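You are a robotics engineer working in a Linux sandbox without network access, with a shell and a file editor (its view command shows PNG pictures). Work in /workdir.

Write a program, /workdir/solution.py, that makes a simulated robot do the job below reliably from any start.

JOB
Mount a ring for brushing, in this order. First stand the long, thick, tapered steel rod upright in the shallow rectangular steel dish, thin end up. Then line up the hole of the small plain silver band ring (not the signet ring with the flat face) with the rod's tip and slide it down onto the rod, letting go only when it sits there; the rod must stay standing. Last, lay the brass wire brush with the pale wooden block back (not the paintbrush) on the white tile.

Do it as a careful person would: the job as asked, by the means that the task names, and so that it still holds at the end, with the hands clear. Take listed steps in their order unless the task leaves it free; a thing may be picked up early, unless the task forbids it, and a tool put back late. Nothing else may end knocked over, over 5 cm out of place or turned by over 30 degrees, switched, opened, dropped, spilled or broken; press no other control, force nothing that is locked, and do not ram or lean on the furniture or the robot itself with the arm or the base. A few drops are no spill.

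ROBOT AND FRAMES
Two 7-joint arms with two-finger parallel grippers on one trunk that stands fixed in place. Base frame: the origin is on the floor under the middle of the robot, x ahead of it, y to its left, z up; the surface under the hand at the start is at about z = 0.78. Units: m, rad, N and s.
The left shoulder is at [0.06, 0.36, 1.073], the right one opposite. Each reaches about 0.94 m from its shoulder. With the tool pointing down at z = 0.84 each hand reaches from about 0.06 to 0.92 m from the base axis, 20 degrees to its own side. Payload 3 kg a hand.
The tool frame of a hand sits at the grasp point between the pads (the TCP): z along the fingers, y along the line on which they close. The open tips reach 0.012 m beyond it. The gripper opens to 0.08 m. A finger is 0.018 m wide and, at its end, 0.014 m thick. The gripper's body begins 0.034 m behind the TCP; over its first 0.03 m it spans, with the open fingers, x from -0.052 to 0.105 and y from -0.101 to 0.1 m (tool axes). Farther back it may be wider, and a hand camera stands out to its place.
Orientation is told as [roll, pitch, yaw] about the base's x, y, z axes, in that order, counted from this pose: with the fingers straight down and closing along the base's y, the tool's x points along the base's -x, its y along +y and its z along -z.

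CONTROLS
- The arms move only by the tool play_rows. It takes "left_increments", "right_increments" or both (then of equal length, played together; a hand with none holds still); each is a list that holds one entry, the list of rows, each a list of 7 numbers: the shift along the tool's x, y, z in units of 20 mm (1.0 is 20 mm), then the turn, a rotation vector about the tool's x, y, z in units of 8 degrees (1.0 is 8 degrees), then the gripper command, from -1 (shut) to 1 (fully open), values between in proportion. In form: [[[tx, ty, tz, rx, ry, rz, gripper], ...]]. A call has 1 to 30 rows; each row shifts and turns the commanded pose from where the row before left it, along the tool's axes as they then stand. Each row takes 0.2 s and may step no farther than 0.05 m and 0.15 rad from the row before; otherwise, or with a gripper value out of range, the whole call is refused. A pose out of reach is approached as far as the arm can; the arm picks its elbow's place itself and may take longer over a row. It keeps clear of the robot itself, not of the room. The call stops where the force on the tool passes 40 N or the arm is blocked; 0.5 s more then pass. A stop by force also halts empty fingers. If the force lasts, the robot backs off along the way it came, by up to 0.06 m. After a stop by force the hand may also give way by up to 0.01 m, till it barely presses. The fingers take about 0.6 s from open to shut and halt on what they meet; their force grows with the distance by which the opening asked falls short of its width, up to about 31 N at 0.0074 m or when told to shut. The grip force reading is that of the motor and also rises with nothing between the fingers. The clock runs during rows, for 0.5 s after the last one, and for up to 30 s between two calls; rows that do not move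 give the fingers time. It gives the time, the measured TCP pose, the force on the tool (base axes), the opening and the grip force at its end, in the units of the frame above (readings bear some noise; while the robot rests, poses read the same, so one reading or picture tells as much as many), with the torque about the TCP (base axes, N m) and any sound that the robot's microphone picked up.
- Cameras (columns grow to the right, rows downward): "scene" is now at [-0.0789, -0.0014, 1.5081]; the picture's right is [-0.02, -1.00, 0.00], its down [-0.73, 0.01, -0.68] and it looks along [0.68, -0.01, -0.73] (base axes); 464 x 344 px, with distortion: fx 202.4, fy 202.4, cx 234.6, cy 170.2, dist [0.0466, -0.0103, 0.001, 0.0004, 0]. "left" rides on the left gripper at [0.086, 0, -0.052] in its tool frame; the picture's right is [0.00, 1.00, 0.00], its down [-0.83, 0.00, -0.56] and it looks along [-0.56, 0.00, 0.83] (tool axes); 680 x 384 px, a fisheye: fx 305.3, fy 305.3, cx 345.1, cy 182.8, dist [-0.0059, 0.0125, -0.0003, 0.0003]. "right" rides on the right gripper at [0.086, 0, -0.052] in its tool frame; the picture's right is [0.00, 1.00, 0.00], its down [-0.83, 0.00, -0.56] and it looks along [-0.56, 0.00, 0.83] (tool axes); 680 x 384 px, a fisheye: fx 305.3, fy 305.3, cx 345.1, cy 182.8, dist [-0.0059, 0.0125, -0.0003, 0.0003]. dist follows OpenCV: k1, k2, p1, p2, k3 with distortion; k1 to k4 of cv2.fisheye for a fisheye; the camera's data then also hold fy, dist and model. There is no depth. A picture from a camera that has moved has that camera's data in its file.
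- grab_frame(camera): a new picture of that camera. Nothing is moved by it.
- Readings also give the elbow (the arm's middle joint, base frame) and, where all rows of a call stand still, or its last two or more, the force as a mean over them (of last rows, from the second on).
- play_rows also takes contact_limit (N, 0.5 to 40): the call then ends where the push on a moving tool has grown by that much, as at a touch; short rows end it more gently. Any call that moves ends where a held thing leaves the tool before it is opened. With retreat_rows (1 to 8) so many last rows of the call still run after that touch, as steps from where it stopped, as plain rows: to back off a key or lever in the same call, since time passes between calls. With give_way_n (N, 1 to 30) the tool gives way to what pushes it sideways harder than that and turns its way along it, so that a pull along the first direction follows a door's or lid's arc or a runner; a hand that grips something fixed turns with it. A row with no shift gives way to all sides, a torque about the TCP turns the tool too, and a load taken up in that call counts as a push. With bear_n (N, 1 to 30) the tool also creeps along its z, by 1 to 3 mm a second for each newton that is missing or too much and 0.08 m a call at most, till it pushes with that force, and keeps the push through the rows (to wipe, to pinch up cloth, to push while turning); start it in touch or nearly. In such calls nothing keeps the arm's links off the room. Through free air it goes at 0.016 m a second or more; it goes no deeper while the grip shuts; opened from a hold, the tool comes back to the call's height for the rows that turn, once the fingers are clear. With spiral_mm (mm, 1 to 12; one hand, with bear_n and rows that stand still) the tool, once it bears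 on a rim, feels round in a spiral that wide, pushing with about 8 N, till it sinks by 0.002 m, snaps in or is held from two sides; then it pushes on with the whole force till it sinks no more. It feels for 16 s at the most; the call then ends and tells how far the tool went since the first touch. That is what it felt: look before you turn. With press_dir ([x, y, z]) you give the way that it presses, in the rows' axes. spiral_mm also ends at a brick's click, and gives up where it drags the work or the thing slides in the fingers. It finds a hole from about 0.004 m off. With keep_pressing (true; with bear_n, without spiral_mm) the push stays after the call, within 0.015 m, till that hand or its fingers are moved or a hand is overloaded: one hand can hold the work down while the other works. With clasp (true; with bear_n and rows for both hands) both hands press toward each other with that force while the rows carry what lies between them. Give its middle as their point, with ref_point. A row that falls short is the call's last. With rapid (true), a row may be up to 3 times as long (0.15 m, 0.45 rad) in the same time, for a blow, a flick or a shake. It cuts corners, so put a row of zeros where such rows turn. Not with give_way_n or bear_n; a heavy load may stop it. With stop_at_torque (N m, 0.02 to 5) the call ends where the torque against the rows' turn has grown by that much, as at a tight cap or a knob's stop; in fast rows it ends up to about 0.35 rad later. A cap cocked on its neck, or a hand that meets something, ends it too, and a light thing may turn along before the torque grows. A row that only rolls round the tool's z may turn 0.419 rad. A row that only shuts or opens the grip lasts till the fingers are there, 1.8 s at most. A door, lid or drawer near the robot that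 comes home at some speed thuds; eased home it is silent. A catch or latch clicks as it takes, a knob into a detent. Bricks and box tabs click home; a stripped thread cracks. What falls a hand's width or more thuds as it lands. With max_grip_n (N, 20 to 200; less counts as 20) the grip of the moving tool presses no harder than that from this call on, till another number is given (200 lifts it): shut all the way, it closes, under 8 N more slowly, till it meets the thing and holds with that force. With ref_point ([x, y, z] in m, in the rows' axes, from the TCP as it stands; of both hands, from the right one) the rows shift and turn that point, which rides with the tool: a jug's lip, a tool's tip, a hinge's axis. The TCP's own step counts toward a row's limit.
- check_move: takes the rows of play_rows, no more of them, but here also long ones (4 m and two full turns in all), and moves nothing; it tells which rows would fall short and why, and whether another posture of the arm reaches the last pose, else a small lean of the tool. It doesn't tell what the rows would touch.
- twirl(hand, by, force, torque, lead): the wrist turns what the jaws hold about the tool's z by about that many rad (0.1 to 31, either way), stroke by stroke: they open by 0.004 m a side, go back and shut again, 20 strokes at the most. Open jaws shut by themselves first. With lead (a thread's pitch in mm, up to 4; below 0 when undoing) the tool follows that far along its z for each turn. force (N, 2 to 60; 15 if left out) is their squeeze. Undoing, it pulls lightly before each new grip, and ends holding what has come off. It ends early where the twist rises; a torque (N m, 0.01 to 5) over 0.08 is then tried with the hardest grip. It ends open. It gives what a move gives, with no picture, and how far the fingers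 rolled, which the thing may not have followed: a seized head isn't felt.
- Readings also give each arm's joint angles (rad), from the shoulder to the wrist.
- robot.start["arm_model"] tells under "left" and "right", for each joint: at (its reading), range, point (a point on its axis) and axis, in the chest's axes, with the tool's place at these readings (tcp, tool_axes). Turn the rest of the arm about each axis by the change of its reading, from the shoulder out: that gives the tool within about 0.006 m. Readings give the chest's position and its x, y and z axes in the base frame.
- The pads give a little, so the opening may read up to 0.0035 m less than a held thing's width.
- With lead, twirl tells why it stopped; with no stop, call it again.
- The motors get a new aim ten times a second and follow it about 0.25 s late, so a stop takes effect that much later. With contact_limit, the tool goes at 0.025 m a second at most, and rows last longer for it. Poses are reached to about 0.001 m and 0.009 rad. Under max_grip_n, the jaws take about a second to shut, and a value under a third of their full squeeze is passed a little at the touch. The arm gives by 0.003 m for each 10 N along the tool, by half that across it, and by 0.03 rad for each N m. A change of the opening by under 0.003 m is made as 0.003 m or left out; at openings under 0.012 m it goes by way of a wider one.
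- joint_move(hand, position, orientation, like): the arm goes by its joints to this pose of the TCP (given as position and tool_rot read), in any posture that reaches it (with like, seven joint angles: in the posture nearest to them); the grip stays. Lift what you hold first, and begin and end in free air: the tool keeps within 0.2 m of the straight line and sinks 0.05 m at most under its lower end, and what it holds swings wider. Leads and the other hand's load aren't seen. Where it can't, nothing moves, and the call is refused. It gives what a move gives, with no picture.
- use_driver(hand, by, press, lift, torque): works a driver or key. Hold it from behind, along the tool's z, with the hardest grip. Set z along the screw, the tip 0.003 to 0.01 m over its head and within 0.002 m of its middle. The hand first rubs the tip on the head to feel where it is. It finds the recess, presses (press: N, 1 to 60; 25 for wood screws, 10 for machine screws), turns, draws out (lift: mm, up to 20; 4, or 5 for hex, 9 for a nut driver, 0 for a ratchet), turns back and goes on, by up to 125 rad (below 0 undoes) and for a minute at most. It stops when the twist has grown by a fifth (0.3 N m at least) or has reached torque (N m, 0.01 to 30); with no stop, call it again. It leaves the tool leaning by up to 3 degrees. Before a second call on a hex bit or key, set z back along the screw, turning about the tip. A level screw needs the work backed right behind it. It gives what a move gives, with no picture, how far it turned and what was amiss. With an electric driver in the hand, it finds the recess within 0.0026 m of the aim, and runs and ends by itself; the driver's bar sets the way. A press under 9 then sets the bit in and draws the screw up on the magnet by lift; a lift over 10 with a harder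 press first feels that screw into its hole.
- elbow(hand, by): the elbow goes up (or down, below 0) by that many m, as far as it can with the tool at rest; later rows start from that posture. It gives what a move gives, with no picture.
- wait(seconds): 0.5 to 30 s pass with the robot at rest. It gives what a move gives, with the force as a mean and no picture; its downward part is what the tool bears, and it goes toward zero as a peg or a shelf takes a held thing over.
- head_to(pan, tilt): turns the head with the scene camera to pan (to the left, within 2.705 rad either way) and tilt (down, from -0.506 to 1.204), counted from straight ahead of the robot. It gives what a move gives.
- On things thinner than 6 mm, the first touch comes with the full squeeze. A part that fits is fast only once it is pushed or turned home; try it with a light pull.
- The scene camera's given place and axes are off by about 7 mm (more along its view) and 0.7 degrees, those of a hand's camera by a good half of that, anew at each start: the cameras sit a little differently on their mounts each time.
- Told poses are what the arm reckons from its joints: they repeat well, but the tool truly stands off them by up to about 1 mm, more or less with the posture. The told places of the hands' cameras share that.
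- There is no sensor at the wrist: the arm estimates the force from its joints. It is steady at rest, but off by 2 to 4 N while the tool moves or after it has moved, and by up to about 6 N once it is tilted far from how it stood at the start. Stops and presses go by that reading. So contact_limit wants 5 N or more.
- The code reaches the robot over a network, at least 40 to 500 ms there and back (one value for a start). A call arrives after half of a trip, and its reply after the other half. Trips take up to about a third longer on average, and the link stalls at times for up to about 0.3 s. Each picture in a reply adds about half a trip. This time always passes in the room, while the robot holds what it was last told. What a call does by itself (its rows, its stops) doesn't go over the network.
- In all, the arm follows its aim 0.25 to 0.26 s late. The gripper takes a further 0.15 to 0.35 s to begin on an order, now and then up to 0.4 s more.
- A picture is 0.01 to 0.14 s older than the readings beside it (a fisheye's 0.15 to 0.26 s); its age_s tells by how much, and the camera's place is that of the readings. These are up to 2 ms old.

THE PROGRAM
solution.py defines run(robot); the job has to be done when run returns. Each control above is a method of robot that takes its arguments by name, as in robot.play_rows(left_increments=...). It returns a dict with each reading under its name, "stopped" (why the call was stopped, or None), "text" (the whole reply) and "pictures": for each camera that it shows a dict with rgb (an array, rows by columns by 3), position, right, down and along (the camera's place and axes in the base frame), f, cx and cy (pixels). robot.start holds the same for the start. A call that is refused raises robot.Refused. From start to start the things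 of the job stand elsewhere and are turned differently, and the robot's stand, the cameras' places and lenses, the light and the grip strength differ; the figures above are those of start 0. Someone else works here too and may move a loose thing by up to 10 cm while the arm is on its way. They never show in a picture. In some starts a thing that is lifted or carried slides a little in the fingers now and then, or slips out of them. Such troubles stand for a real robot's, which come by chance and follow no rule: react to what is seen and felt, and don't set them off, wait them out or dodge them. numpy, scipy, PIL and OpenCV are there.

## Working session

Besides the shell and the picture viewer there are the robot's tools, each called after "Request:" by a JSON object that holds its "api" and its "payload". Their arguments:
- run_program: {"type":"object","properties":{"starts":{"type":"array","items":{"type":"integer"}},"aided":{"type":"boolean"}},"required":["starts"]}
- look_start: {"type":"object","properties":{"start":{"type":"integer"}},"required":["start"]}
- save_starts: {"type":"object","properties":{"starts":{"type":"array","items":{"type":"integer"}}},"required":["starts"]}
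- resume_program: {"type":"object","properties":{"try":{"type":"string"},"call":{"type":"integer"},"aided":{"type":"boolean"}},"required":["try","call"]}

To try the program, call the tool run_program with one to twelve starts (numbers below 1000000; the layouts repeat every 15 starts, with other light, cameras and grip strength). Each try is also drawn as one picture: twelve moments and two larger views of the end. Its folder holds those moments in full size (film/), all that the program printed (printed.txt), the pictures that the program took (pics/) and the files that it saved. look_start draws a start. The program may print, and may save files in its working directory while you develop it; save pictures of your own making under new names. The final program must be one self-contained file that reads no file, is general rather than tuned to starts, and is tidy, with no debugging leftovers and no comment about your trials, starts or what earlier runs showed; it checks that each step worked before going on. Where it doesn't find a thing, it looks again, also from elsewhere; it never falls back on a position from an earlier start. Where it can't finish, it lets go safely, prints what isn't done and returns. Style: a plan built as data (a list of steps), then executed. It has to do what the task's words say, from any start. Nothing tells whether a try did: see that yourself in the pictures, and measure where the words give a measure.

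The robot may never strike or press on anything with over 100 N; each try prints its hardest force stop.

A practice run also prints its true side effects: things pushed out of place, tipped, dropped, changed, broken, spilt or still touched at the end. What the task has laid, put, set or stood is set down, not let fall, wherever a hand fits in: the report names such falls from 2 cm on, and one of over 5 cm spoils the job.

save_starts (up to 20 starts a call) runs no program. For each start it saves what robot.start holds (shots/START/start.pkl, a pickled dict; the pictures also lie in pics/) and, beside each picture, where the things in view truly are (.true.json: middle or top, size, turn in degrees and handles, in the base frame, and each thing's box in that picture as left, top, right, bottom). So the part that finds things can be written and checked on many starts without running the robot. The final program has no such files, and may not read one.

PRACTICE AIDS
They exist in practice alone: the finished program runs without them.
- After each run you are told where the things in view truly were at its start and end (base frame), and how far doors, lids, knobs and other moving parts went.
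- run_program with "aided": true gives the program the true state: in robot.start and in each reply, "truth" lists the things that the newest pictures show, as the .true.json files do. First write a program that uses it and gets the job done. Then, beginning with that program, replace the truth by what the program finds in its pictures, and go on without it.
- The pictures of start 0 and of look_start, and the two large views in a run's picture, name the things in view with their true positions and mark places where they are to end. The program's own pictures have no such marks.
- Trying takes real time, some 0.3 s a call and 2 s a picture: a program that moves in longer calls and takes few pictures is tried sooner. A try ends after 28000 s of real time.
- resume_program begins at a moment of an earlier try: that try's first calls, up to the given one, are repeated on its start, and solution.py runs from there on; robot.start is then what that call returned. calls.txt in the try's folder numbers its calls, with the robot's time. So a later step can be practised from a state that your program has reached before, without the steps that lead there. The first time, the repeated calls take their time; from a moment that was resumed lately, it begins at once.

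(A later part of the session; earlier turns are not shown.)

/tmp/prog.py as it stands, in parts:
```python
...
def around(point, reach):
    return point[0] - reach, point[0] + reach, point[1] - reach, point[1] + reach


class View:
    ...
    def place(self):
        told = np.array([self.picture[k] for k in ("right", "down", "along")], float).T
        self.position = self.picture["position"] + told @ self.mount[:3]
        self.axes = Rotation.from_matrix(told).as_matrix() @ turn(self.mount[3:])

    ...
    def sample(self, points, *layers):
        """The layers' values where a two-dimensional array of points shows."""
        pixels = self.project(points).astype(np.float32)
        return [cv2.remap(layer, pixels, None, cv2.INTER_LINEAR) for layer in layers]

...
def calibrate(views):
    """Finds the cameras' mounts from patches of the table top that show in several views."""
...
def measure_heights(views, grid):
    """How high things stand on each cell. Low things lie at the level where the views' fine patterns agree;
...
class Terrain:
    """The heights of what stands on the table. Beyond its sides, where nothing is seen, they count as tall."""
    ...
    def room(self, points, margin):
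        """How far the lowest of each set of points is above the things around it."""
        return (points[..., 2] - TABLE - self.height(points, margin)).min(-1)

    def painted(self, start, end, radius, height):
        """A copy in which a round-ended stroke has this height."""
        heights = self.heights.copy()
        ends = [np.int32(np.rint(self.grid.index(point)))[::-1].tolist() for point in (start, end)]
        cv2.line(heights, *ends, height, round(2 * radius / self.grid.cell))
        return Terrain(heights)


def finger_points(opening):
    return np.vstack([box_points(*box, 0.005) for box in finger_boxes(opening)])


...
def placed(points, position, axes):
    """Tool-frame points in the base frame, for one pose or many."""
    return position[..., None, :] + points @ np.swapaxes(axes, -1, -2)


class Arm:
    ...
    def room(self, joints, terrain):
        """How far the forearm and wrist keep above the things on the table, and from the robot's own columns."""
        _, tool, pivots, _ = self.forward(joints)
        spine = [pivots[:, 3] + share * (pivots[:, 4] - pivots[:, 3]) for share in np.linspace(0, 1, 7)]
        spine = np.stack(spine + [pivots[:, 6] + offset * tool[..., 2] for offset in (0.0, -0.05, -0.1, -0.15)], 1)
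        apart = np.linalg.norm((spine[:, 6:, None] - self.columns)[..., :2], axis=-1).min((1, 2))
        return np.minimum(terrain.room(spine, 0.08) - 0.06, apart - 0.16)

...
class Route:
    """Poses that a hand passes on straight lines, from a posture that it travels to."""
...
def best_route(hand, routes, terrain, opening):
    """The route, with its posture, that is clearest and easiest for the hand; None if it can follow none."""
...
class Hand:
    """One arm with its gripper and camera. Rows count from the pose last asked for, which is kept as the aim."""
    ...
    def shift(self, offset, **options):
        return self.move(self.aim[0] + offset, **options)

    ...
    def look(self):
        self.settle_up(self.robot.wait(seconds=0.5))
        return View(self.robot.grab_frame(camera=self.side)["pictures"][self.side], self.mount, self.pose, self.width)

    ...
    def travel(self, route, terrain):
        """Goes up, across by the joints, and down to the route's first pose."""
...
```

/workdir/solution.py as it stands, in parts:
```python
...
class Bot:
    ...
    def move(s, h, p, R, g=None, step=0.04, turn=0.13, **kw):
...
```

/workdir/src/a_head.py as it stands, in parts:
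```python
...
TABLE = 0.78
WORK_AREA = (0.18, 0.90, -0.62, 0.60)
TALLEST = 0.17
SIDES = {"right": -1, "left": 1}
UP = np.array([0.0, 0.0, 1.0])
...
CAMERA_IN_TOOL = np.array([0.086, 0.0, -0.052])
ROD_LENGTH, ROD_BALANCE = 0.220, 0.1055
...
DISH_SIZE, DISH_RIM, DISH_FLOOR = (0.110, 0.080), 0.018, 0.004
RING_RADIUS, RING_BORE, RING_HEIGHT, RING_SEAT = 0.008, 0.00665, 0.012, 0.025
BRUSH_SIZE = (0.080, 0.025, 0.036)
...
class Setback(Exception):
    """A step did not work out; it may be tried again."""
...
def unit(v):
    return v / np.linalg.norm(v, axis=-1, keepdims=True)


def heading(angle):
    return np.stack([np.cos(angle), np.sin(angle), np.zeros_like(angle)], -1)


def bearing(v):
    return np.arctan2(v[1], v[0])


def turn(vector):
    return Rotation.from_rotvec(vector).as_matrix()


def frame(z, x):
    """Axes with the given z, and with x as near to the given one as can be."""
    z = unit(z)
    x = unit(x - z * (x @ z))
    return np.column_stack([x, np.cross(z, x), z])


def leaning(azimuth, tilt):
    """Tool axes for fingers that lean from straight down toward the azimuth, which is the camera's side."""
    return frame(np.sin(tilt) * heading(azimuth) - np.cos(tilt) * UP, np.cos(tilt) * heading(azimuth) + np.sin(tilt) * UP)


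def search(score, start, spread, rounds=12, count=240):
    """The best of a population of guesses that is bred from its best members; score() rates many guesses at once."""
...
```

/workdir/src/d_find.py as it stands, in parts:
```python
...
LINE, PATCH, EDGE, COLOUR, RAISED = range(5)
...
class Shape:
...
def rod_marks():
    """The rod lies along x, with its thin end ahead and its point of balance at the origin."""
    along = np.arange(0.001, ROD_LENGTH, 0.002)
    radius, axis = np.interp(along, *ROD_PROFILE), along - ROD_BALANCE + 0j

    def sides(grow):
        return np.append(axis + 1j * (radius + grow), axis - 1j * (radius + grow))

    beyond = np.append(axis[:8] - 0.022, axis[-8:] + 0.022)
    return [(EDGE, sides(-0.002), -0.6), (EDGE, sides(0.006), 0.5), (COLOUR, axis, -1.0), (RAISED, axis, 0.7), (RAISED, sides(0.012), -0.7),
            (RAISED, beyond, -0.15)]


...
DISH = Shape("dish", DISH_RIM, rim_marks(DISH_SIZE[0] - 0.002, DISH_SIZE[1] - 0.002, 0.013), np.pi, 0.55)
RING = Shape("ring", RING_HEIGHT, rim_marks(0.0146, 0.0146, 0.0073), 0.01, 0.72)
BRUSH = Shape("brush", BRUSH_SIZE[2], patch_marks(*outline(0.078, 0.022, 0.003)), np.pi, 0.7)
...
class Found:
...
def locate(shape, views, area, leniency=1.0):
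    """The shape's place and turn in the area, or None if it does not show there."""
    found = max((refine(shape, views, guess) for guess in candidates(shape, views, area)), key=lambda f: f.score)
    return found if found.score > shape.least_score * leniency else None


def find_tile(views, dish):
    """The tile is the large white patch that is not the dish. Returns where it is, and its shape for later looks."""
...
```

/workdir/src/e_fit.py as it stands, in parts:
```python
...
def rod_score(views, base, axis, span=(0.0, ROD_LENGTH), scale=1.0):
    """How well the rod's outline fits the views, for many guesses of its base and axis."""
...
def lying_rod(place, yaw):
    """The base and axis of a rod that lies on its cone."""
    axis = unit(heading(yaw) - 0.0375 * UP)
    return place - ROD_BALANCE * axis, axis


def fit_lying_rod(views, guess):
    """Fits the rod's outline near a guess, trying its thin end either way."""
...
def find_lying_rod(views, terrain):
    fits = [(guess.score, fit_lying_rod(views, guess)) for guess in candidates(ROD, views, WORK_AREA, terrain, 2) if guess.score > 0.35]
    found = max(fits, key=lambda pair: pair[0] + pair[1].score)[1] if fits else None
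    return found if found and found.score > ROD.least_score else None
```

```bash
cd /workdir; python3 - <<'E'
s=open('src/d_find.py').read()
s=s.replace("(RAISED, sides(0.012), -0.7),\n            (RAISED, beyond, -0.15)]","(RAISED, sides(0.012), -0.5),\n            (RAISED, sides(0.025), -0.5), (RAISED, sides(0.04), -0.5), (RAISED, beyond, -0.15)]")
open('src/d_find.py','w').write(s)
E
cat >> src/e_fit.py <<'E'


@dataclass
class Held:
    """A point of the thing in the fingers, and its axis, in the tool frame."""
    point: np.ndarray
    axis: np.ndarray

    def moved(self, shift, spin):
        return Held(self.point + shift, turn(spin) @ self.axis)

    def seen_from(self, view):
        return view.tool[0] + self.point @ view.tool[1].T, self.axis @ view.tool[1].T

    def upright_at(self, place, azimuth):
        """The pose that brings the point to the place, with the axis upright and the fingers toward the azimuth."""
        axes = frame(UP, heading(azimuth)) @ frame(self.axis, UP).T
        return place - axes @ self.point, axes


def fit_held_rod(views, held):
    """Where the rod lies in the fingers now, from its outline close to the camera."""
    across = np.cross(held.axis, (0, 1, 0))

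    def guess(x):
        return held.moved(x[..., :1] * across + x[..., 1:2] * (0, 1, 0), x[..., 2:3] * (0, 1, 0) + x[..., 3:] * across)

    def score(x):
        total = -0.01 * ((x[:, [0, 1, 3]] / [0.002, 0.001, 0.02]) ** 2).sum(1)
        for view in views:
            point, axis = guess(x).seen_from(view)
            total += rod_score([view], point - ROD_BALANCE * axis, axis, (ROD_BALANCE, ROD_BALANCE + 0.085), 1.5) / len(views)
        return total

    best, value = search(score, np.zeros(4), [0.003, 0.001, 0.2, 0.02], 16)
    return guess(best), value


def fit_standing_rod(views, tip, spread, span=(0.0, ROD_LENGTH)):
    """Where the tip of the upright rod is, and how well its outline fits."""
    return search(lambda x: rod_score(views, x - ROD_LENGTH * UP, np.tile(UP, (len(x), 1)), span), tip, [spread, spread, 0.002], 14)


def rim_score(view, centre, axis):
    """How well a thin bright circle shows where the ring's upper rim would be, for many guesses of its middle and axis."""
    first = unit(np.cross(axis, view.axes[:, 0]))
    angles = np.linspace(0, 2 * np.pi, 48, endpoint=False)[:, None]
    radial = first[:, None] * np.cos(angles) + np.cross(axis, first)[:, None] * np.sin(angles)
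    top = (centre + axis * RING_HEIGHT / 2)[:, None]
    inside, rim, outside = (view.sample(top + radial * radius, view.smooth)[0] for radius in RING_RIM + np.array([-0.001, 0, 0.001]))
    return (np.tanh((rim - inside) / 0.3) + np.tanh((rim - outside) / 0.3)).mean(1) / 2


def fit_held_ring(views, held):
    def score(x):
        guess = held.moved(x, np.zeros_like(x))
        return sum(rim_score(view, *guess.seen_from(view)) for view in views) / len(views) - 0.02 * (x @ held.axis / 0.001) ** 2

    best, value = search(score, np.zeros(3), [0.004, 0.002, 0.004])
    return held.moved(best, np.zeros(3)), value
E
sed -i 's/^RING_RADIUS, RING_BORE, RING_HEIGHT, RING_SEAT = .*/RING_RIM, RING_HEIGHT, RING_SEAT = 0.0073, 0.012, 0.025/; s/^ROD_LENGTH, ROD_BALANCE = .*/ROD_LENGTH, ROD_BALANCE = 0.220, 0.105/' src/a_head.py
cat > src/h_job.py <<'E'


# ---------------------------------------------------------------- the job

# Camera places over one half of the table: x, distance to the side, azimuth of the camera's side of the tool, tilt.
LOOKOUTS = [(0.46, 0.14, 2.84, 0.3), (0.45, 0.40, 3.64, 0.3), (0.28, 0.33, 3.34, 0.5), (0.28, 0.08, 2.34, 0.5), (0.38, 0.22, 1.57, 0.5),
            (0.44, 0.02, 0.54, 0.5), (0.63, 0.06, -0.06, 0.55), (0.64, 0.28, 0.44, 0.55), (0.60, 0.22, 1.54, 0.5)]
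AZIMUTHS = np.radians(np.arange(0, 360, 10))


class Job:
    """The hands, and what is known of the bench."""

    def __init__(self, robot):
        self.hands = [Hand(robot, side) for side in SIDES]
        self.terrain = Terrain(np.full(Terrain.grid.shape, TALLEST, np.float32))
        self.calibrated = self.surveyed = self.ring_mounted = self.brush_laid = False
        self.rod = self.tip = self.dish = self.ring = self.brush = self.tile = self.tile_shape = None
        self.hand = self.held = self.taken = None

    @property
    def obstacles(self):
        return self.terrain if self.tip is None else self.terrain.painted(self.tip, self.tip, 0.02, float(self.tip[2] - TABLE))

    def go(self, route):
        if route is None:
            raise Setback("the place is out of reach or too cramped")
        for hand in self.hands:
            if hand is not route.hand:
                self.park(hand)
        route.hand.travel(route, self.obstacles)

    def park(self, hand):
        sign = SIDES[hand.side]
        pose = np.array([0.30, sign * 0.60, 1.15]), leaning(np.pi + sign * 0.7, 0.0)
        if np.linalg.norm(hand.pose[0] - pose[0]) > 0.02:
            hand.travel(best_route(hand, [Route([pose])], self.obstacles, hand.opening), self.obstacles)

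    def view_from(self, hand, camera, azimuth, tilt):
        """A picture from about this camera place, or None if the hand cannot get there."""
        routes = []
        for rise in (0.0, 0.05, 0.1):
            for swing in (0.0, -0.5, 0.5):
                axes = leaning(azimuth + swing, tilt)
                position = camera + rise * UP - axes @ CAMERA_IN_TOOL
                if self.obstacles.room(placed(np.vstack([BODY_POINTS, finger_points(0.08)]), position, axes), 0.04) > 0.04:
                    routes.append(Route([(position, axes)], -40 * rise - 4 * abs(swing)))
        route = best_route(hand, routes, self.obstacles, hand.opening) if routes else None
        if route:
            self.go(route)
            return hand.look()

    def choose(self, takes, gives, terrain, opening):
        """The best way to take a thing, for a hand that can also bring it where it belongs."""
        options = []
        for hand in self.hands:
            for detail in {route.detail for route in takes}:
                take = best_route(hand, [route for route in takes if route.detail == detail], terrain, opening)
                give = take and best_route(hand, gives(detail), self.terrain, opening)
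                if give:
                    options.append((take.merit + 0.5 * give.merit, take))
        return max(options, key=lambda option: option[0])[1] if options else None

    def close(self, hand, widths, held, load):
        """Shuts the fingers and checks by their opening that they have the thing."""
        hand.grip(0.0)
        if not widths[0] < hand.width < widths[1]:
            raise Setback("the fingers did not close on the thing")
        hand.load = (load - hand.pose[0]) @ hand.pose[1]
        self.hand, self.held, self.taken = hand, Held((held.point - hand.pose[0]) @ hand.pose[1], held.axis @ hand.pose[1]), hand.pose


def survey(job):
    """Looks over the bench with both hand cameras, and finds the things and what stands in the way."""
    views = []
    for hand in job.hands:
        sign = SIDES[hand.side]
        job.park(next(other for other in job.hands if other is not hand))
        if hand.opening < 0.08:
            hand.grip(0.08)
        views += filter(None, [job.view_from(hand, np.array([x, sign * y, 1.12]), sign * azimuth, tilt) for x, y, azimuth, tilt in LOOKOUTS])
    job.calibrated = job.calibrated or calibrate(views)
    if not job.calibrated:
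        raise Setback("the pictures of the table do not match up")
    job.terrain = Terrain(measure_heights(views, Terrain.grid))
    job.dish = locate(DISH, views, WORK_AREA)
    if job.tip is not None and fit_standing_rod(views, job.tip, 0.01)[1] < 0.35:
        job.tip, job.ring_mounted = None, False
    job.rod = find_lying_rod(views, job.terrain) if job.tip is None else None
    job.ring = None if job.ring_mounted else locate(RING, views, WORK_AREA)
    job.brush = locate(BRUSH, views, WORK_AREA)
    if job.tile_shape is None:
        job.tile, job.tile_shape = find_tile(views, job.dish)
    else:
        job.tile = locate(job.tile_shape, views, WORK_AREA)
    job.surveyed = True


def need(**things):
    for name, thing in things.items():
        if thing is None:
            raise Setback(f"the {name} is not to be seen")


def stack(pose, *rises):
    return [(pose[0] + rise * UP, pose[1]) for rise in rises]


def descend(hand, pose):
    if hand.move(*pose, step=0.005, touch=8):
        raise Setback("the fingers met something on the way down")


# ---------------------------------------------------------------- the rod

def rod_grip(rod, lean):
    """The rod is taken at its point of balance, with the camera toward its thin end."""
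    axes = leaning(rod.yaw, -lean)
    return rod.place - 0.0048 * axes[:, 2], axes


def rod_routes(dish, held):
    """Ways to bring the upright rod beside the dish, stand it there and draw back."""
    routes = []
    for azimuth in AZIMUTHS:
        position, axes = held.upright_at(np.append(dish.place[:2], TABLE + DISH_FLOOR + ROD_BALANCE), azimuth)
        back = -heading(azimuth)
        for side in (-1, 1):
            offsets = (0.04 * back + side * 0.1 * np.cross(UP, back) + 0.07 * UP, 0 * UP, 0.09 * back, 0.12 * back + 0.1 * UP)
            routes.append(Route([(position + offset, axes) for offset in offsets], 0.0, azimuth))
    return routes


def take_rod(job):
    need(rod=job.rod, dish=job.dish)
    rod, opening = job.rod, 0.05
    base, axis = lying_rod(rod.place, rod.yaw)
    terrain = job.terrain.painted(base, base + ROD_LENGTH * axis, 0.02, 0.0)

    def gives(lean):
        position, axes = rod_grip(rod, lean)
        return rod_routes(job.dish, Held((rod.place - position) @ axes, axis @ axes))

    takes = [Route(stack(rod_grip(rod, lean), 0.12, 0.0), 4 * lean, lean) for lean in (0.2, 0.1, 0.0)]
    route = job.choose(takes, gives, terrain, opening)
    job.go(route)
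    hand = route.hand
    views = [hand.look()]
    hand.grip(opening)
    hand.move(*stack(route.poses[1], 0.035)[0])
    rod = fit_lying_rod(views + [hand.look()], rod)
    if rod.score < 0.4 or np.cos(rod.yaw - job.rod.yaw) < 0.9:
        raise Setback("the rod is no longer where it was")
    base, axis = lying_rod(rod.place, rod.yaw)
    pose = rod_grip(rod, route.detail)
    hand.move(*stack(pose, 0.025)[0])
    descend(hand, pose)
    job.close(hand, (0.017, 0.0225), Held(rod.place, axis), base + np.linspace(0, ROD_LENGTH, 12)[:, None] * axis)
    hand.shift(0.02 * UP, step=0.005)
    hand.look()
    hand.shift(0.08 * UP, step=0.015)
    hand.look()


def stand_rod(job):
    hand, first = job.hand, job.held
    route = best_route(hand, rod_routes(job.dish, first), job.terrain, 0.07)
    job.go(route)
    views = [hand.look()]
    dish = locate(DISH, views, around(job.dish.place, 0.12))
    need(dish=dish)
    job.dish, azimuth = dish, route.detail
    foot = np.append(dish.place[:2], TABLE + DISH_FLOOR)

    def upright(rise):
        return job.held.upright_at(foot + (ROD_BALANCE + rise) * UP, azimuth)

    hand.move(*upright(0.05))
    views.append(hand.look())
    job.held, score = fit_held_rod(views, first)
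    hand.move(*upright(0.012), step=0.01, touch=6)
    if not hand.move(*upright(-0.008), step=0.002, touch=6):
        raise Setback("the rod found no floor")
    fit_held_rod([hand.look()], first)
    hand.grip(0.03)
    hand.grip(0.07)
    hand.look()
    job.tip = foot + ROD_LENGTH * UP
    back = -heading(azimuth)
    hand.shift(0.09 * back, step=0.012)
    views = [hand.look()]
    hand.shift(0.03 * back + 0.1 * UP)
    views.append(hand.look())
    job.tip, score = fit_standing_rod(views, job.tip, 0.008)
    locate(DISH, views, around(job.dish.place, 0.12))
    if score < 0.35:
        job.tip = None
        raise Setback("the rod did not stay standing")


# ---------------------------------------------------------------- the ring

def ring_grip(ring, azimuth, tilt):
    """The fingers lean, so that the camera can see through the ring, and end just above the table."""
    return np.append(ring.place[:2], TABLE + 0.012 * np.cos(tilt) + 0.009 * np.sin(tilt) + 0.0017), leaning(azimuth, tilt)


def ring_routes(tip, held):
    """Ways to look at the rod's tip from around it, lower the ring onto the rod and draw back."""
    routes = []
    for azimuth in AZIMUTHS:
        position, axes = held.upright_at(tip, azimuth)
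        back, side = -heading(azimuth), heading(azimuth + np.pi / 2)
        offsets = (0.05 * back + 0.06 * side + 0.035 * UP, 0.05 * back - 0.06 * side + 0.035 * UP, -RING_SEAT * UP, 0.06 * back - RING_SEAT * UP)
        routes.append(Route([(position + offset, axes) for offset in offsets], 0.0, azimuth))
    return routes


def take_ring(job):
    need(ring=job.ring)
    ring, opening = job.ring, 0.03
    terrain = job.obstacles.painted(ring.place, ring.place, 0.013, 0.0)

    def held_at(position, axes):
        return Held((ring.place - RING_HEIGHT / 2 * UP - position) @ axes, UP @ axes)

    takes = [Route(stack(ring_grip(ring, azimuth, tilt), 0.08, 0.0), 2 * tilt, tilt) for azimuth in AZIMUTHS for tilt in (0.78, 0.6, 0.4)]
    route = job.choose(takes, lambda tilt: ring_routes(job.tip, held_at(*ring_grip(ring, 0.0, tilt))), terrain, opening)
    job.go(route)
    hand, azimuth = route.hand, bearing(route.poses[0][1][:, 2])
    hand.grip(opening)
    for rise in (0.05, 0.02):
        hand.move(*stack(ring_grip(ring, azimuth, route.detail), rise)[0])
        ring = locate(RING, [hand.look()], around(ring.place, 0.006), 0.6)
        need(ring=ring)
    pose = ring_grip(ring, azimuth, route.detail)
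    hand.move(*stack(pose, 0.015)[0])
    descend(hand, pose)
    hand.look()
    job.close(hand, (0.0125, 0.0175), Held(ring.place - RING_HEIGHT / 2 * UP, UP), ring.place[None] - RING_HEIGHT * UP)
    hand.look()
    hand.shift(0.05 * UP, step=0.01)
    hand.look()


def mount_ring(job):
    hand = job.hand
    route = best_route(hand, ring_routes(job.tip, job.held), job.terrain, 0.05)
    job.go(route)
    back, side = -heading(route.detail), heading(route.detail + np.pi / 2)
    views = [hand.look()]
    for offset in (0.03 * back - 0.06 * side, -0.03 * back - 0.06 * side, -0.025 * back + 0.025 * side, 0.07 * side):
        hand.shift(offset)
        views.append(hand.look())
    tip, score = fit_standing_rod(views, job.tip, 0.005, (0.12, ROD_LENGTH))
    held, _ = fit_held_ring(views, job.held)
    for rise in (0.03, 0.011):
        hand.move(*held.upright_at(tip + rise * UP, route.detail), step=0.015)
    hand.look()
    hand.shift(hand.aim[0] - hand.pose[0])
    hand.look()
    hand.shift(-0.045 * UP, step=0.002, touch=5)
    hand.look()
    depth = tip[2] - (hand.pose[0] + hand.pose[1] @ held.point)[2]
    if depth < RING_SEAT - 0.008:
        hand.shift(0.03 * UP, step=0.005)
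        raise Setback("the ring did not slide down")
    hand.grip(0.045)
    hand.shift(0.06 * back, step=0.01)
    hand.look()
    hand.shift(0.02 * back + 0.06 * UP)
    hand.look()
    job.ring_mounted = True


# ---------------------------------------------------------------- the brush

def brush_routes(tile, held):
    return [Route(stack((np.append(tile.place[:2], tile.place[2] + BRUSH_SIZE[2]) - axes @ held.point, axes), 0.07, 0.0))
            for axes in (leaning(tile.yaw + swing, 0.0) for swing in (0, np.pi))]


def take_brush(job):
    need(brush=job.brush, tile=job.tile)
    brush, opening = job.brush, 0.05
    half = 0.03 * heading(brush.yaw)
    terrain = job.obstacles.painted(brush.place - half, brush.place + half, 0.024, 0.0)

    def grip(swing):
        return brush.place - 0.006 * UP, leaning(brush.yaw + swing, 0.0)

    takes = [Route(stack(grip(swing), 0.1, 0.0), 0.0, swing) for swing in (0.0, np.pi)]
    route = job.choose(takes, lambda _: brush_routes(job.tile, Held(-0.006 * UP, UP)), terrain, opening)
    job.go(route)
    hand = route.hand
    hand.grip(opening)
    views = [hand.look()]
    hand.shift(-0.07 * UP)
    brush = locate(BRUSH, [hand.look()], around(brush.place, 0.01), 0.7)
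    need(brush=brush)
    if np.cos(brush.yaw - job.brush.yaw) < 0:
        brush.yaw += np.pi
    pose = grip(route.detail)
    hand.move(*stack(pose, 0.025)[0])
    descend(hand, pose)
    job.close(hand, (0.016, 0.03), Held(brush.place, UP), np.array([brush.place + way * half * 4 / 3 - BRUSH_SIZE[2] * UP for way in (-1, 0, 1)]))
    hand.shift(0.05 * UP, step=0.01)
    hand.look()


def lay_brush(job):
    hand = job.hand
    route = best_route(hand, brush_routes(job.tile, job.held), job.obstacles, 0.05)
    job.go(route)
    locate(job.tile_shape, [hand.look()], around(job.tile.place, 0.12))
    hand.move(*stack(route.poses[1], 0.012)[0])
    hand.look()
    if not hand.shift(-0.022 * UP, step=0.002, touch=6):
        raise Setback("the brush found no floor")
    hand.grip(0.06)
    hand.shift(0.12 * UP)
    view = hand.look()
    locate(BRUSH, [view], around(job.tile.place, 0.03), 0.7)
    job.brush_laid = True


# ---------------------------------------------------------------- the plan

def recover(job):
    for hand in job.hands:
        if hand.opening == 0 and hand.load is None:
            hand.grip(0.04)
    job.surveyed = False


@dataclass
class Step:
    what: str
    actions: tuple
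    is_done: object


PLAN = [
    Step("look over the bench", (survey,), lambda job: job.surveyed),
    Step("stand the rod in the dish", (take_rod, stand_rod), lambda job: job.tip is not None),
    Step("slide the ring onto the rod", (take_ring, mount_ring), lambda job: job.ring_mounted),
    Step("lay the brush on the tile", (take_brush, lay_brush), lambda job: job.brush_laid),
]


def run(robot):
    job, setbacks = Job(robot), 0
    while setbacks < 3:
        step = next((step for step in PLAN if not step.is_done(job)), None)
        if step is None:
            break
        try:
            for action in step.actions:
                action(job)
        except (Setback, robot.Refused) as trouble:
            print(f"Could not {step.what}: {trouble}")
            setbacks += 1
            if any(hand.load is not None for hand in job.hands):
                return
            recover(job)
    for hand in job.hands:
        job.park(hand)
E
cat > dev/tail.py <<'E'


# ===== development logging =====
import sys as _sys, pickle as _pickle, time as _time, functools as _ft, traceback as _tb
_LOG = {'looks': [], 'calls': [], 'truth': {}}
np.set_printoptions(precision=4, suppress=True, linewidth=200)
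def _fmt(x):
    if isinstance(x, Found): return 'Found(%s yaw%.1f s%.2f)' % (x.place, np.degrees(x.yaw), x.score)
    if isinstance(x, Held): return 'Held(%s %s)' % (x.point * 1000, x.axis)
    if isinstance(x, Route): return 'Route(%s m%.2f d%s az%.0f q%s)' % (x.hand.side, x.merit, None if x.detail is None else round(float(x.detail), 2), np.degrees(bearing(x.poses[0][1][:, 2] + x.poses[0][1][:, 0] * 0.01)), x.posture.round(2))
    if isinstance(x, (tuple, list)): return '(' + ', '.join(_fmt(v) for v in x) + ')'
    if isinstance(x, Shape): return x.name
    if isinstance(x, (float, np.floating)): return '%.3f' % x
    return str(x)[:80]
def _wrap(name):
    f = globals().get(name)
    if f is None: return
    @_ft.wraps(f)
    def g(*a, **k):
        t = _time.time(); r = f(*a, **k)
        def ids(v):
            if isinstance(v, View): return ('V', v.n)
            if isinstance(v, list) and v and isinstance(v[0], View): return ('VS', [u.n for u in v])
            if isinstance(v, (Held, Found)): return (type(v).__name__, dict(v.__dict__))
            if isinstance(v, Shape): return ('Shape', v.name)
            if isinstance(v, tuple): return tuple(ids(u) for u in v)
            return v if isinstance(v, (np.ndarray, float, int, np.floating, type(None))) else None
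        _LOG['calls'].append((name, [ids(v) for v in a], ids(r)))
        print('  ', name, _fmt(a[0]) if isinstance(a[0], Shape) else '', '->', _fmt(r), '%.1fs' % (_time.time() - t)); return r
    globals()[name] = g
for _n in ('locate', 'find_lying_rod', 'fit_lying_rod', 'fit_held_rod', 'fit_standing_rod', 'fit_held_ring', 'find_tile', 'calibrate', 'ring_on_rod', 'find_ring', 'find_brush', 'fit_tip', 'fit_loose_ring'): _wrap(_n)
_choose = Job.choose
def _c(self, *a, **k):
    r = _choose(self, *a, **k); print('   choose', _fmt(r)); return r
Job.choose = _c
class _Spy:
    def __init__(s, r): s._r = r; s.start = r.start; s.Refused = r.Refused; s.n = 0; s.clock = 0
    def __getattr__(s, name):
        def call(**k):
            s.n += 1
            try: r = getattr(s._r, name)(**k)
            except s._r.Refused as e: print('  REFUSED', s.n, name, str(e)[:200]); s.n -= 1; raise
            s.last = r; s.clock = r.get('clock', s.clock)
            if r.get('stopped'): print('  STOP call', s.n, name, r['stopped'][:90], [(r[h + '_position'], r[h + '_contact_force'], r[h + '_gripper_width']) for h in SIDES if h + '_increments' in k or k.get('hand') == h])
            return r
        return call
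_look = Hand.look
_NAMES = {'ring mandrel': 'rod', 'plain band ring': 'ring', 'steel dish': 'dish', 'brass wire brush': 'brush', 'white tile': 'tile'}
def _l(self):
    v = _look(self); v.n = len(_LOG['looks']); tr = self.robot.last.get('truth') or []
    tr = {_NAMES[t['name']]: t for t in tr if t['name'] in _NAMES}
    who = [f.name for f in _tb.extract_stack()[:-1] if not f.name.startswith('<')][-1]
    pic = {k: x for k, x in v.picture.items() if k != 'rgb'}
    _LOG['looks'].append(dict(side=self.side, pic=pic, call=self.robot.n, tool=self.pose, width=self.width, truth=tr, who=who, mount=self.mount))
    if who != 'view_from': print('  look', v.n, 'call', self.robot.n, who, self.pose[0], 'w', self.width, {k: (t.get('centre'), t.get('tilt'), t['yaw']) for k, t in tr.items() if k in who})
    return v
Hand.look = _l
_run = run
def run(robot):
    out = _sys.stdout; _sys.stdout = open('log.txt', 'w', buffering=1); spy = _Spy(robot)
    try: _run(spy)
    except Exception: _tb.print_exc(file=_sys.stdout); _tb.print_exc(file=out)
    finally:
        print('END clock', spy.clock); _pickle.dump(_LOG, open('log.pkl', 'wb')); _sys.stdout = out
        print(''.join(l for l in open('log.txt') if not l.startswith(' '))[-700:])
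E
cat > dev/build.sh <<'E'
cd /workdir; cat src/*.py > solution.py; [ "$1" = final ] || cat dev/tail.py >> solution.py; python3 -c "import solution"; wc -l solution.py
E
sh dev/build.sh
```

```text
1253 solution.py
```

Request:
{"api": "run_program", "payload": {"starts": [16], "aided": true}}

```text
start 16: the program ran to its end; ended at 168 s after 115 calls; force stops 0; side effects: mandrel is still touched; picture: runs/013_start16/film.png
truly, at the start (base frame, m): ring mandrel middle [0.635, 0.089, 0.79], turned 87.0 degrees; done dish top [0.648, -0.292, 0.784], turned -45.0 degrees; plain band ring middle [0.324, 0.091, 0.786], turned -77.0 degrees; brass wire brush middle [0.241, -0.224, 0.798], turned -165.0 degrees; white tile top [0.295, 0.143, 0.786], turned -94.0 degrees; polishing mop middle [0.52, 0.283, 0.888], turned to -0.0 degrees (shut 0.0, open 360.0); steel dish middle [0.648, -0.292, 0.789], turned -45.0 degrees; square needle file middle [0.489, -0.254, 0.783], turned -92.0 degrees; round-nose pliers handle middle [0.464, -0.411, 0.783], turned to 0.0 degrees (shut 0.0, open 28.0); bench polisher middle [0.52, 0.42, 0.859], turned -90.0 degrees; round-nose pliers middle [0.47, -0.423, 0.784], turned 6.0 degrees; fine emery stick middle [0.454, 0.199, 0.783], turned -89.0 degrees; round needle file middle [0.467, -0.246, 0.783], turned -89.0 degrees; coarse emery stick middle [0.428, 0.199, 0.783], turned -93.0 degrees; polisher switch middle [0.456, 0.385, 0.809], turned to 13.0 degrees (shut 13.0, open -13.0); flat needle file middle [0.445, -0.238, 0.783], turned -86.0 degrees
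truly, at the end (base frame, m): ring mandrel middle [0.664, -0.186, 0.965], turned 128.0 degrees; done dish top [0.648, -0.292, 0.784], turned -45.0 degrees; plain band ring middle [0.324, 0.091, 0.786], turned -77.0 degrees; brass wire brush middle [0.241, -0.224, 0.798], turned -165.0 degrees; white tile top [0.295, 0.143, 0.786], turned -94.0 degrees; steel dish middle [0.648, -0.292, 0.789], turned -45.0 degrees; square needle file middle [0.489, -0.254, 0.783], turned -92.0 degrees; round needle file middle [0.467, -0.246, 0.783], turned -89.0 degrees; flat needle file middle [0.445, -0.238, 0.783], turned -86.0 degrees; pink plastic bowl middle [0.505, -0.015, 0.8], turned -90.0 degrees; borax cake middle [0.505, -0.015, 0.794], turned -90.0 degrees; round-nose pliers handle middle [0.464, -0.411, 0.783], turned to 0.0 degrees (shut 0.0, open 28.0); round-nose pliers middle [0.47, -0.423, 0.784], turned 6.0 degrees; flat-nose pliers middle [0.35, -0.228, 0.784], turned 9.0 degrees; flat-nose pliers handle middle [0.35, -0.217, 0.783], turned to 0.0 degrees (shut 0.0, open 28.0); red bottle cap middle [0.32, -0.145, 0.786], turned -90.0 degrees
truly, parts that move: polishing mop turns from 0 (shut) to 360 (open) degrees: -0 at the start, -0 to -0 on the way, -0 at the end; round-nose pliers handle turns from 0 (shut) to 28 (open) degrees: 0 at the start, 0 to 0 on the way, 0 at the end; polisher switch turns from 13 (shut) to -13 (open) degrees: 13 at the start, 13 to 13 on the way, 13 at the end; flat-nose pliers handle turns from 0 (shut) to 28 (open) degrees: 0 at the start, 0 to 0 on the way, 0 at the end; scale tare button slides from 0 (shut) to 2 (open) mm: -0 at the start, -0 to -0 on the way, -0 at the end; tweezers arm turns from 0 (shut) to 4 (open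) degrees: 0 at the start, 0 to 0 on the way, 0 at the end; bath lid turns from 0 (shut) to 105 (open) degrees: -0 at the start, -0 to -0 on the way, -0 at the end; catch drawer slides from 0 (shut) to 270 (open) mm: 0 at the start, 0 to 0 on the way, 0 at the end
Could not stand the rod in the dish: the dish is not to be seen
END clock 167.8
```

```bash
cd /workdir; ls; ls runs | tail -5; cat runs/013_start16/log.txt | tail -40; ls runs/013_start16 runs/013_start16/pics | head -60
```

```text
dev
pics
runs
shots
solution.py
src
start0
tr.py
012_start24
012_start25
012_start26
012_start29
013_start16
   calibrate  -> True 5.4s
   locate dish -> Found([ 0.648  -0.2922  0.798 ] yaw134.7 s1.16) 2.1s
   fit_lying_rod  -> Found([0.6358 0.0949 0.7898] yaw267.3 s0.63) 1.8s
   fit_lying_rod  -> Found([ 0.5485 -0.4702  0.7898] yaw182.9 s0.39) 1.7s
   find_lying_rod  -> Found([0.6358 0.0949 0.7898] yaw267.3 s0.63) 7.5s
   locate ring -> Found([0.3249 0.0912 0.792 ] yaw16.8 s1.17) 1.1s
   locate brush -> Found([ 0.2424 -0.2235  0.816 ] yaw15.5 s0.99) 1.6s
   find_tile  -> (Found([0.2993 0.1474 0.786 ] yaw4.1 s1.00), tile) 0.5s
   choose Route(right m0.41 d0.2 az87 q[ 0.53  0.68  0.14  1.53  0.1   0.81 -0.95])
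  look 18 call 95 take_rod [0.6358 0.094  0.9143] w 0.0801 {'rod': ([0.635, 0.089, 0.79], 2, 87.0)}
  look 19 call 99 take_rod [0.6356 0.094  0.8299] w 0.05 {'rod': ([0.635, 0.089, 0.79], 2, 87.0)}
   fit_lying_rod  -> Found([0.6353 0.0953 0.7898] yaw267.3 s0.62) 0.4s
  look 20 call 105 take_rod [0.6352 0.0945 0.814 ] w 0.0197 {'rod': ([0.635, 0.09, 0.81], 2, 87.0)}
  look 21 call 108 take_rod [0.6349 0.0947 0.8941] w 0.0197 {'rod': ([0.635, 0.09, 0.89], 2, 87.0)}
  look 22 call 115 stand_rod [ 0.6596 -0.1832  0.9593] w 0.0197 {'rod': ([0.664, -0.186, 0.965], 90, 129.0)}
   locate dish -> None 0.2s
Could not stand the rod in the dish: the dish is not to be seen
END clock 167.8
runs/013_start16:
calls.txt
film
film.png
log.pkl
log.txt
pics
printed.txt
solution.py

runs/013_start16/pics:
000_left.json
000_left.png
000_right.json
000_right.png
000_scene.json
000_scene.png
008_right.json
008_right.png
013_right.json
013_right.png
017_right.json
017_right.png
022_right.json
022_right.png
028_right.json
028_right.png
033_right.json
033_right.png
039_right.json
039_right.png
043_right.json
043_right.png
049_right.json
049_right.png
061_left.json
061_left.png
066_left.json
066_left.png
071_left.json
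071_left.png
076_left.json
076_left.png
082_left.json
082_left.png
087_left.json
087_left.png
093_left.json
093_left.png
097_left.json
097_left.png
103_left.json
103_left.png
114_right.json
114_right.png
119_right.json
119_right.png
126_right.json
126_right.png
129_right.json
```

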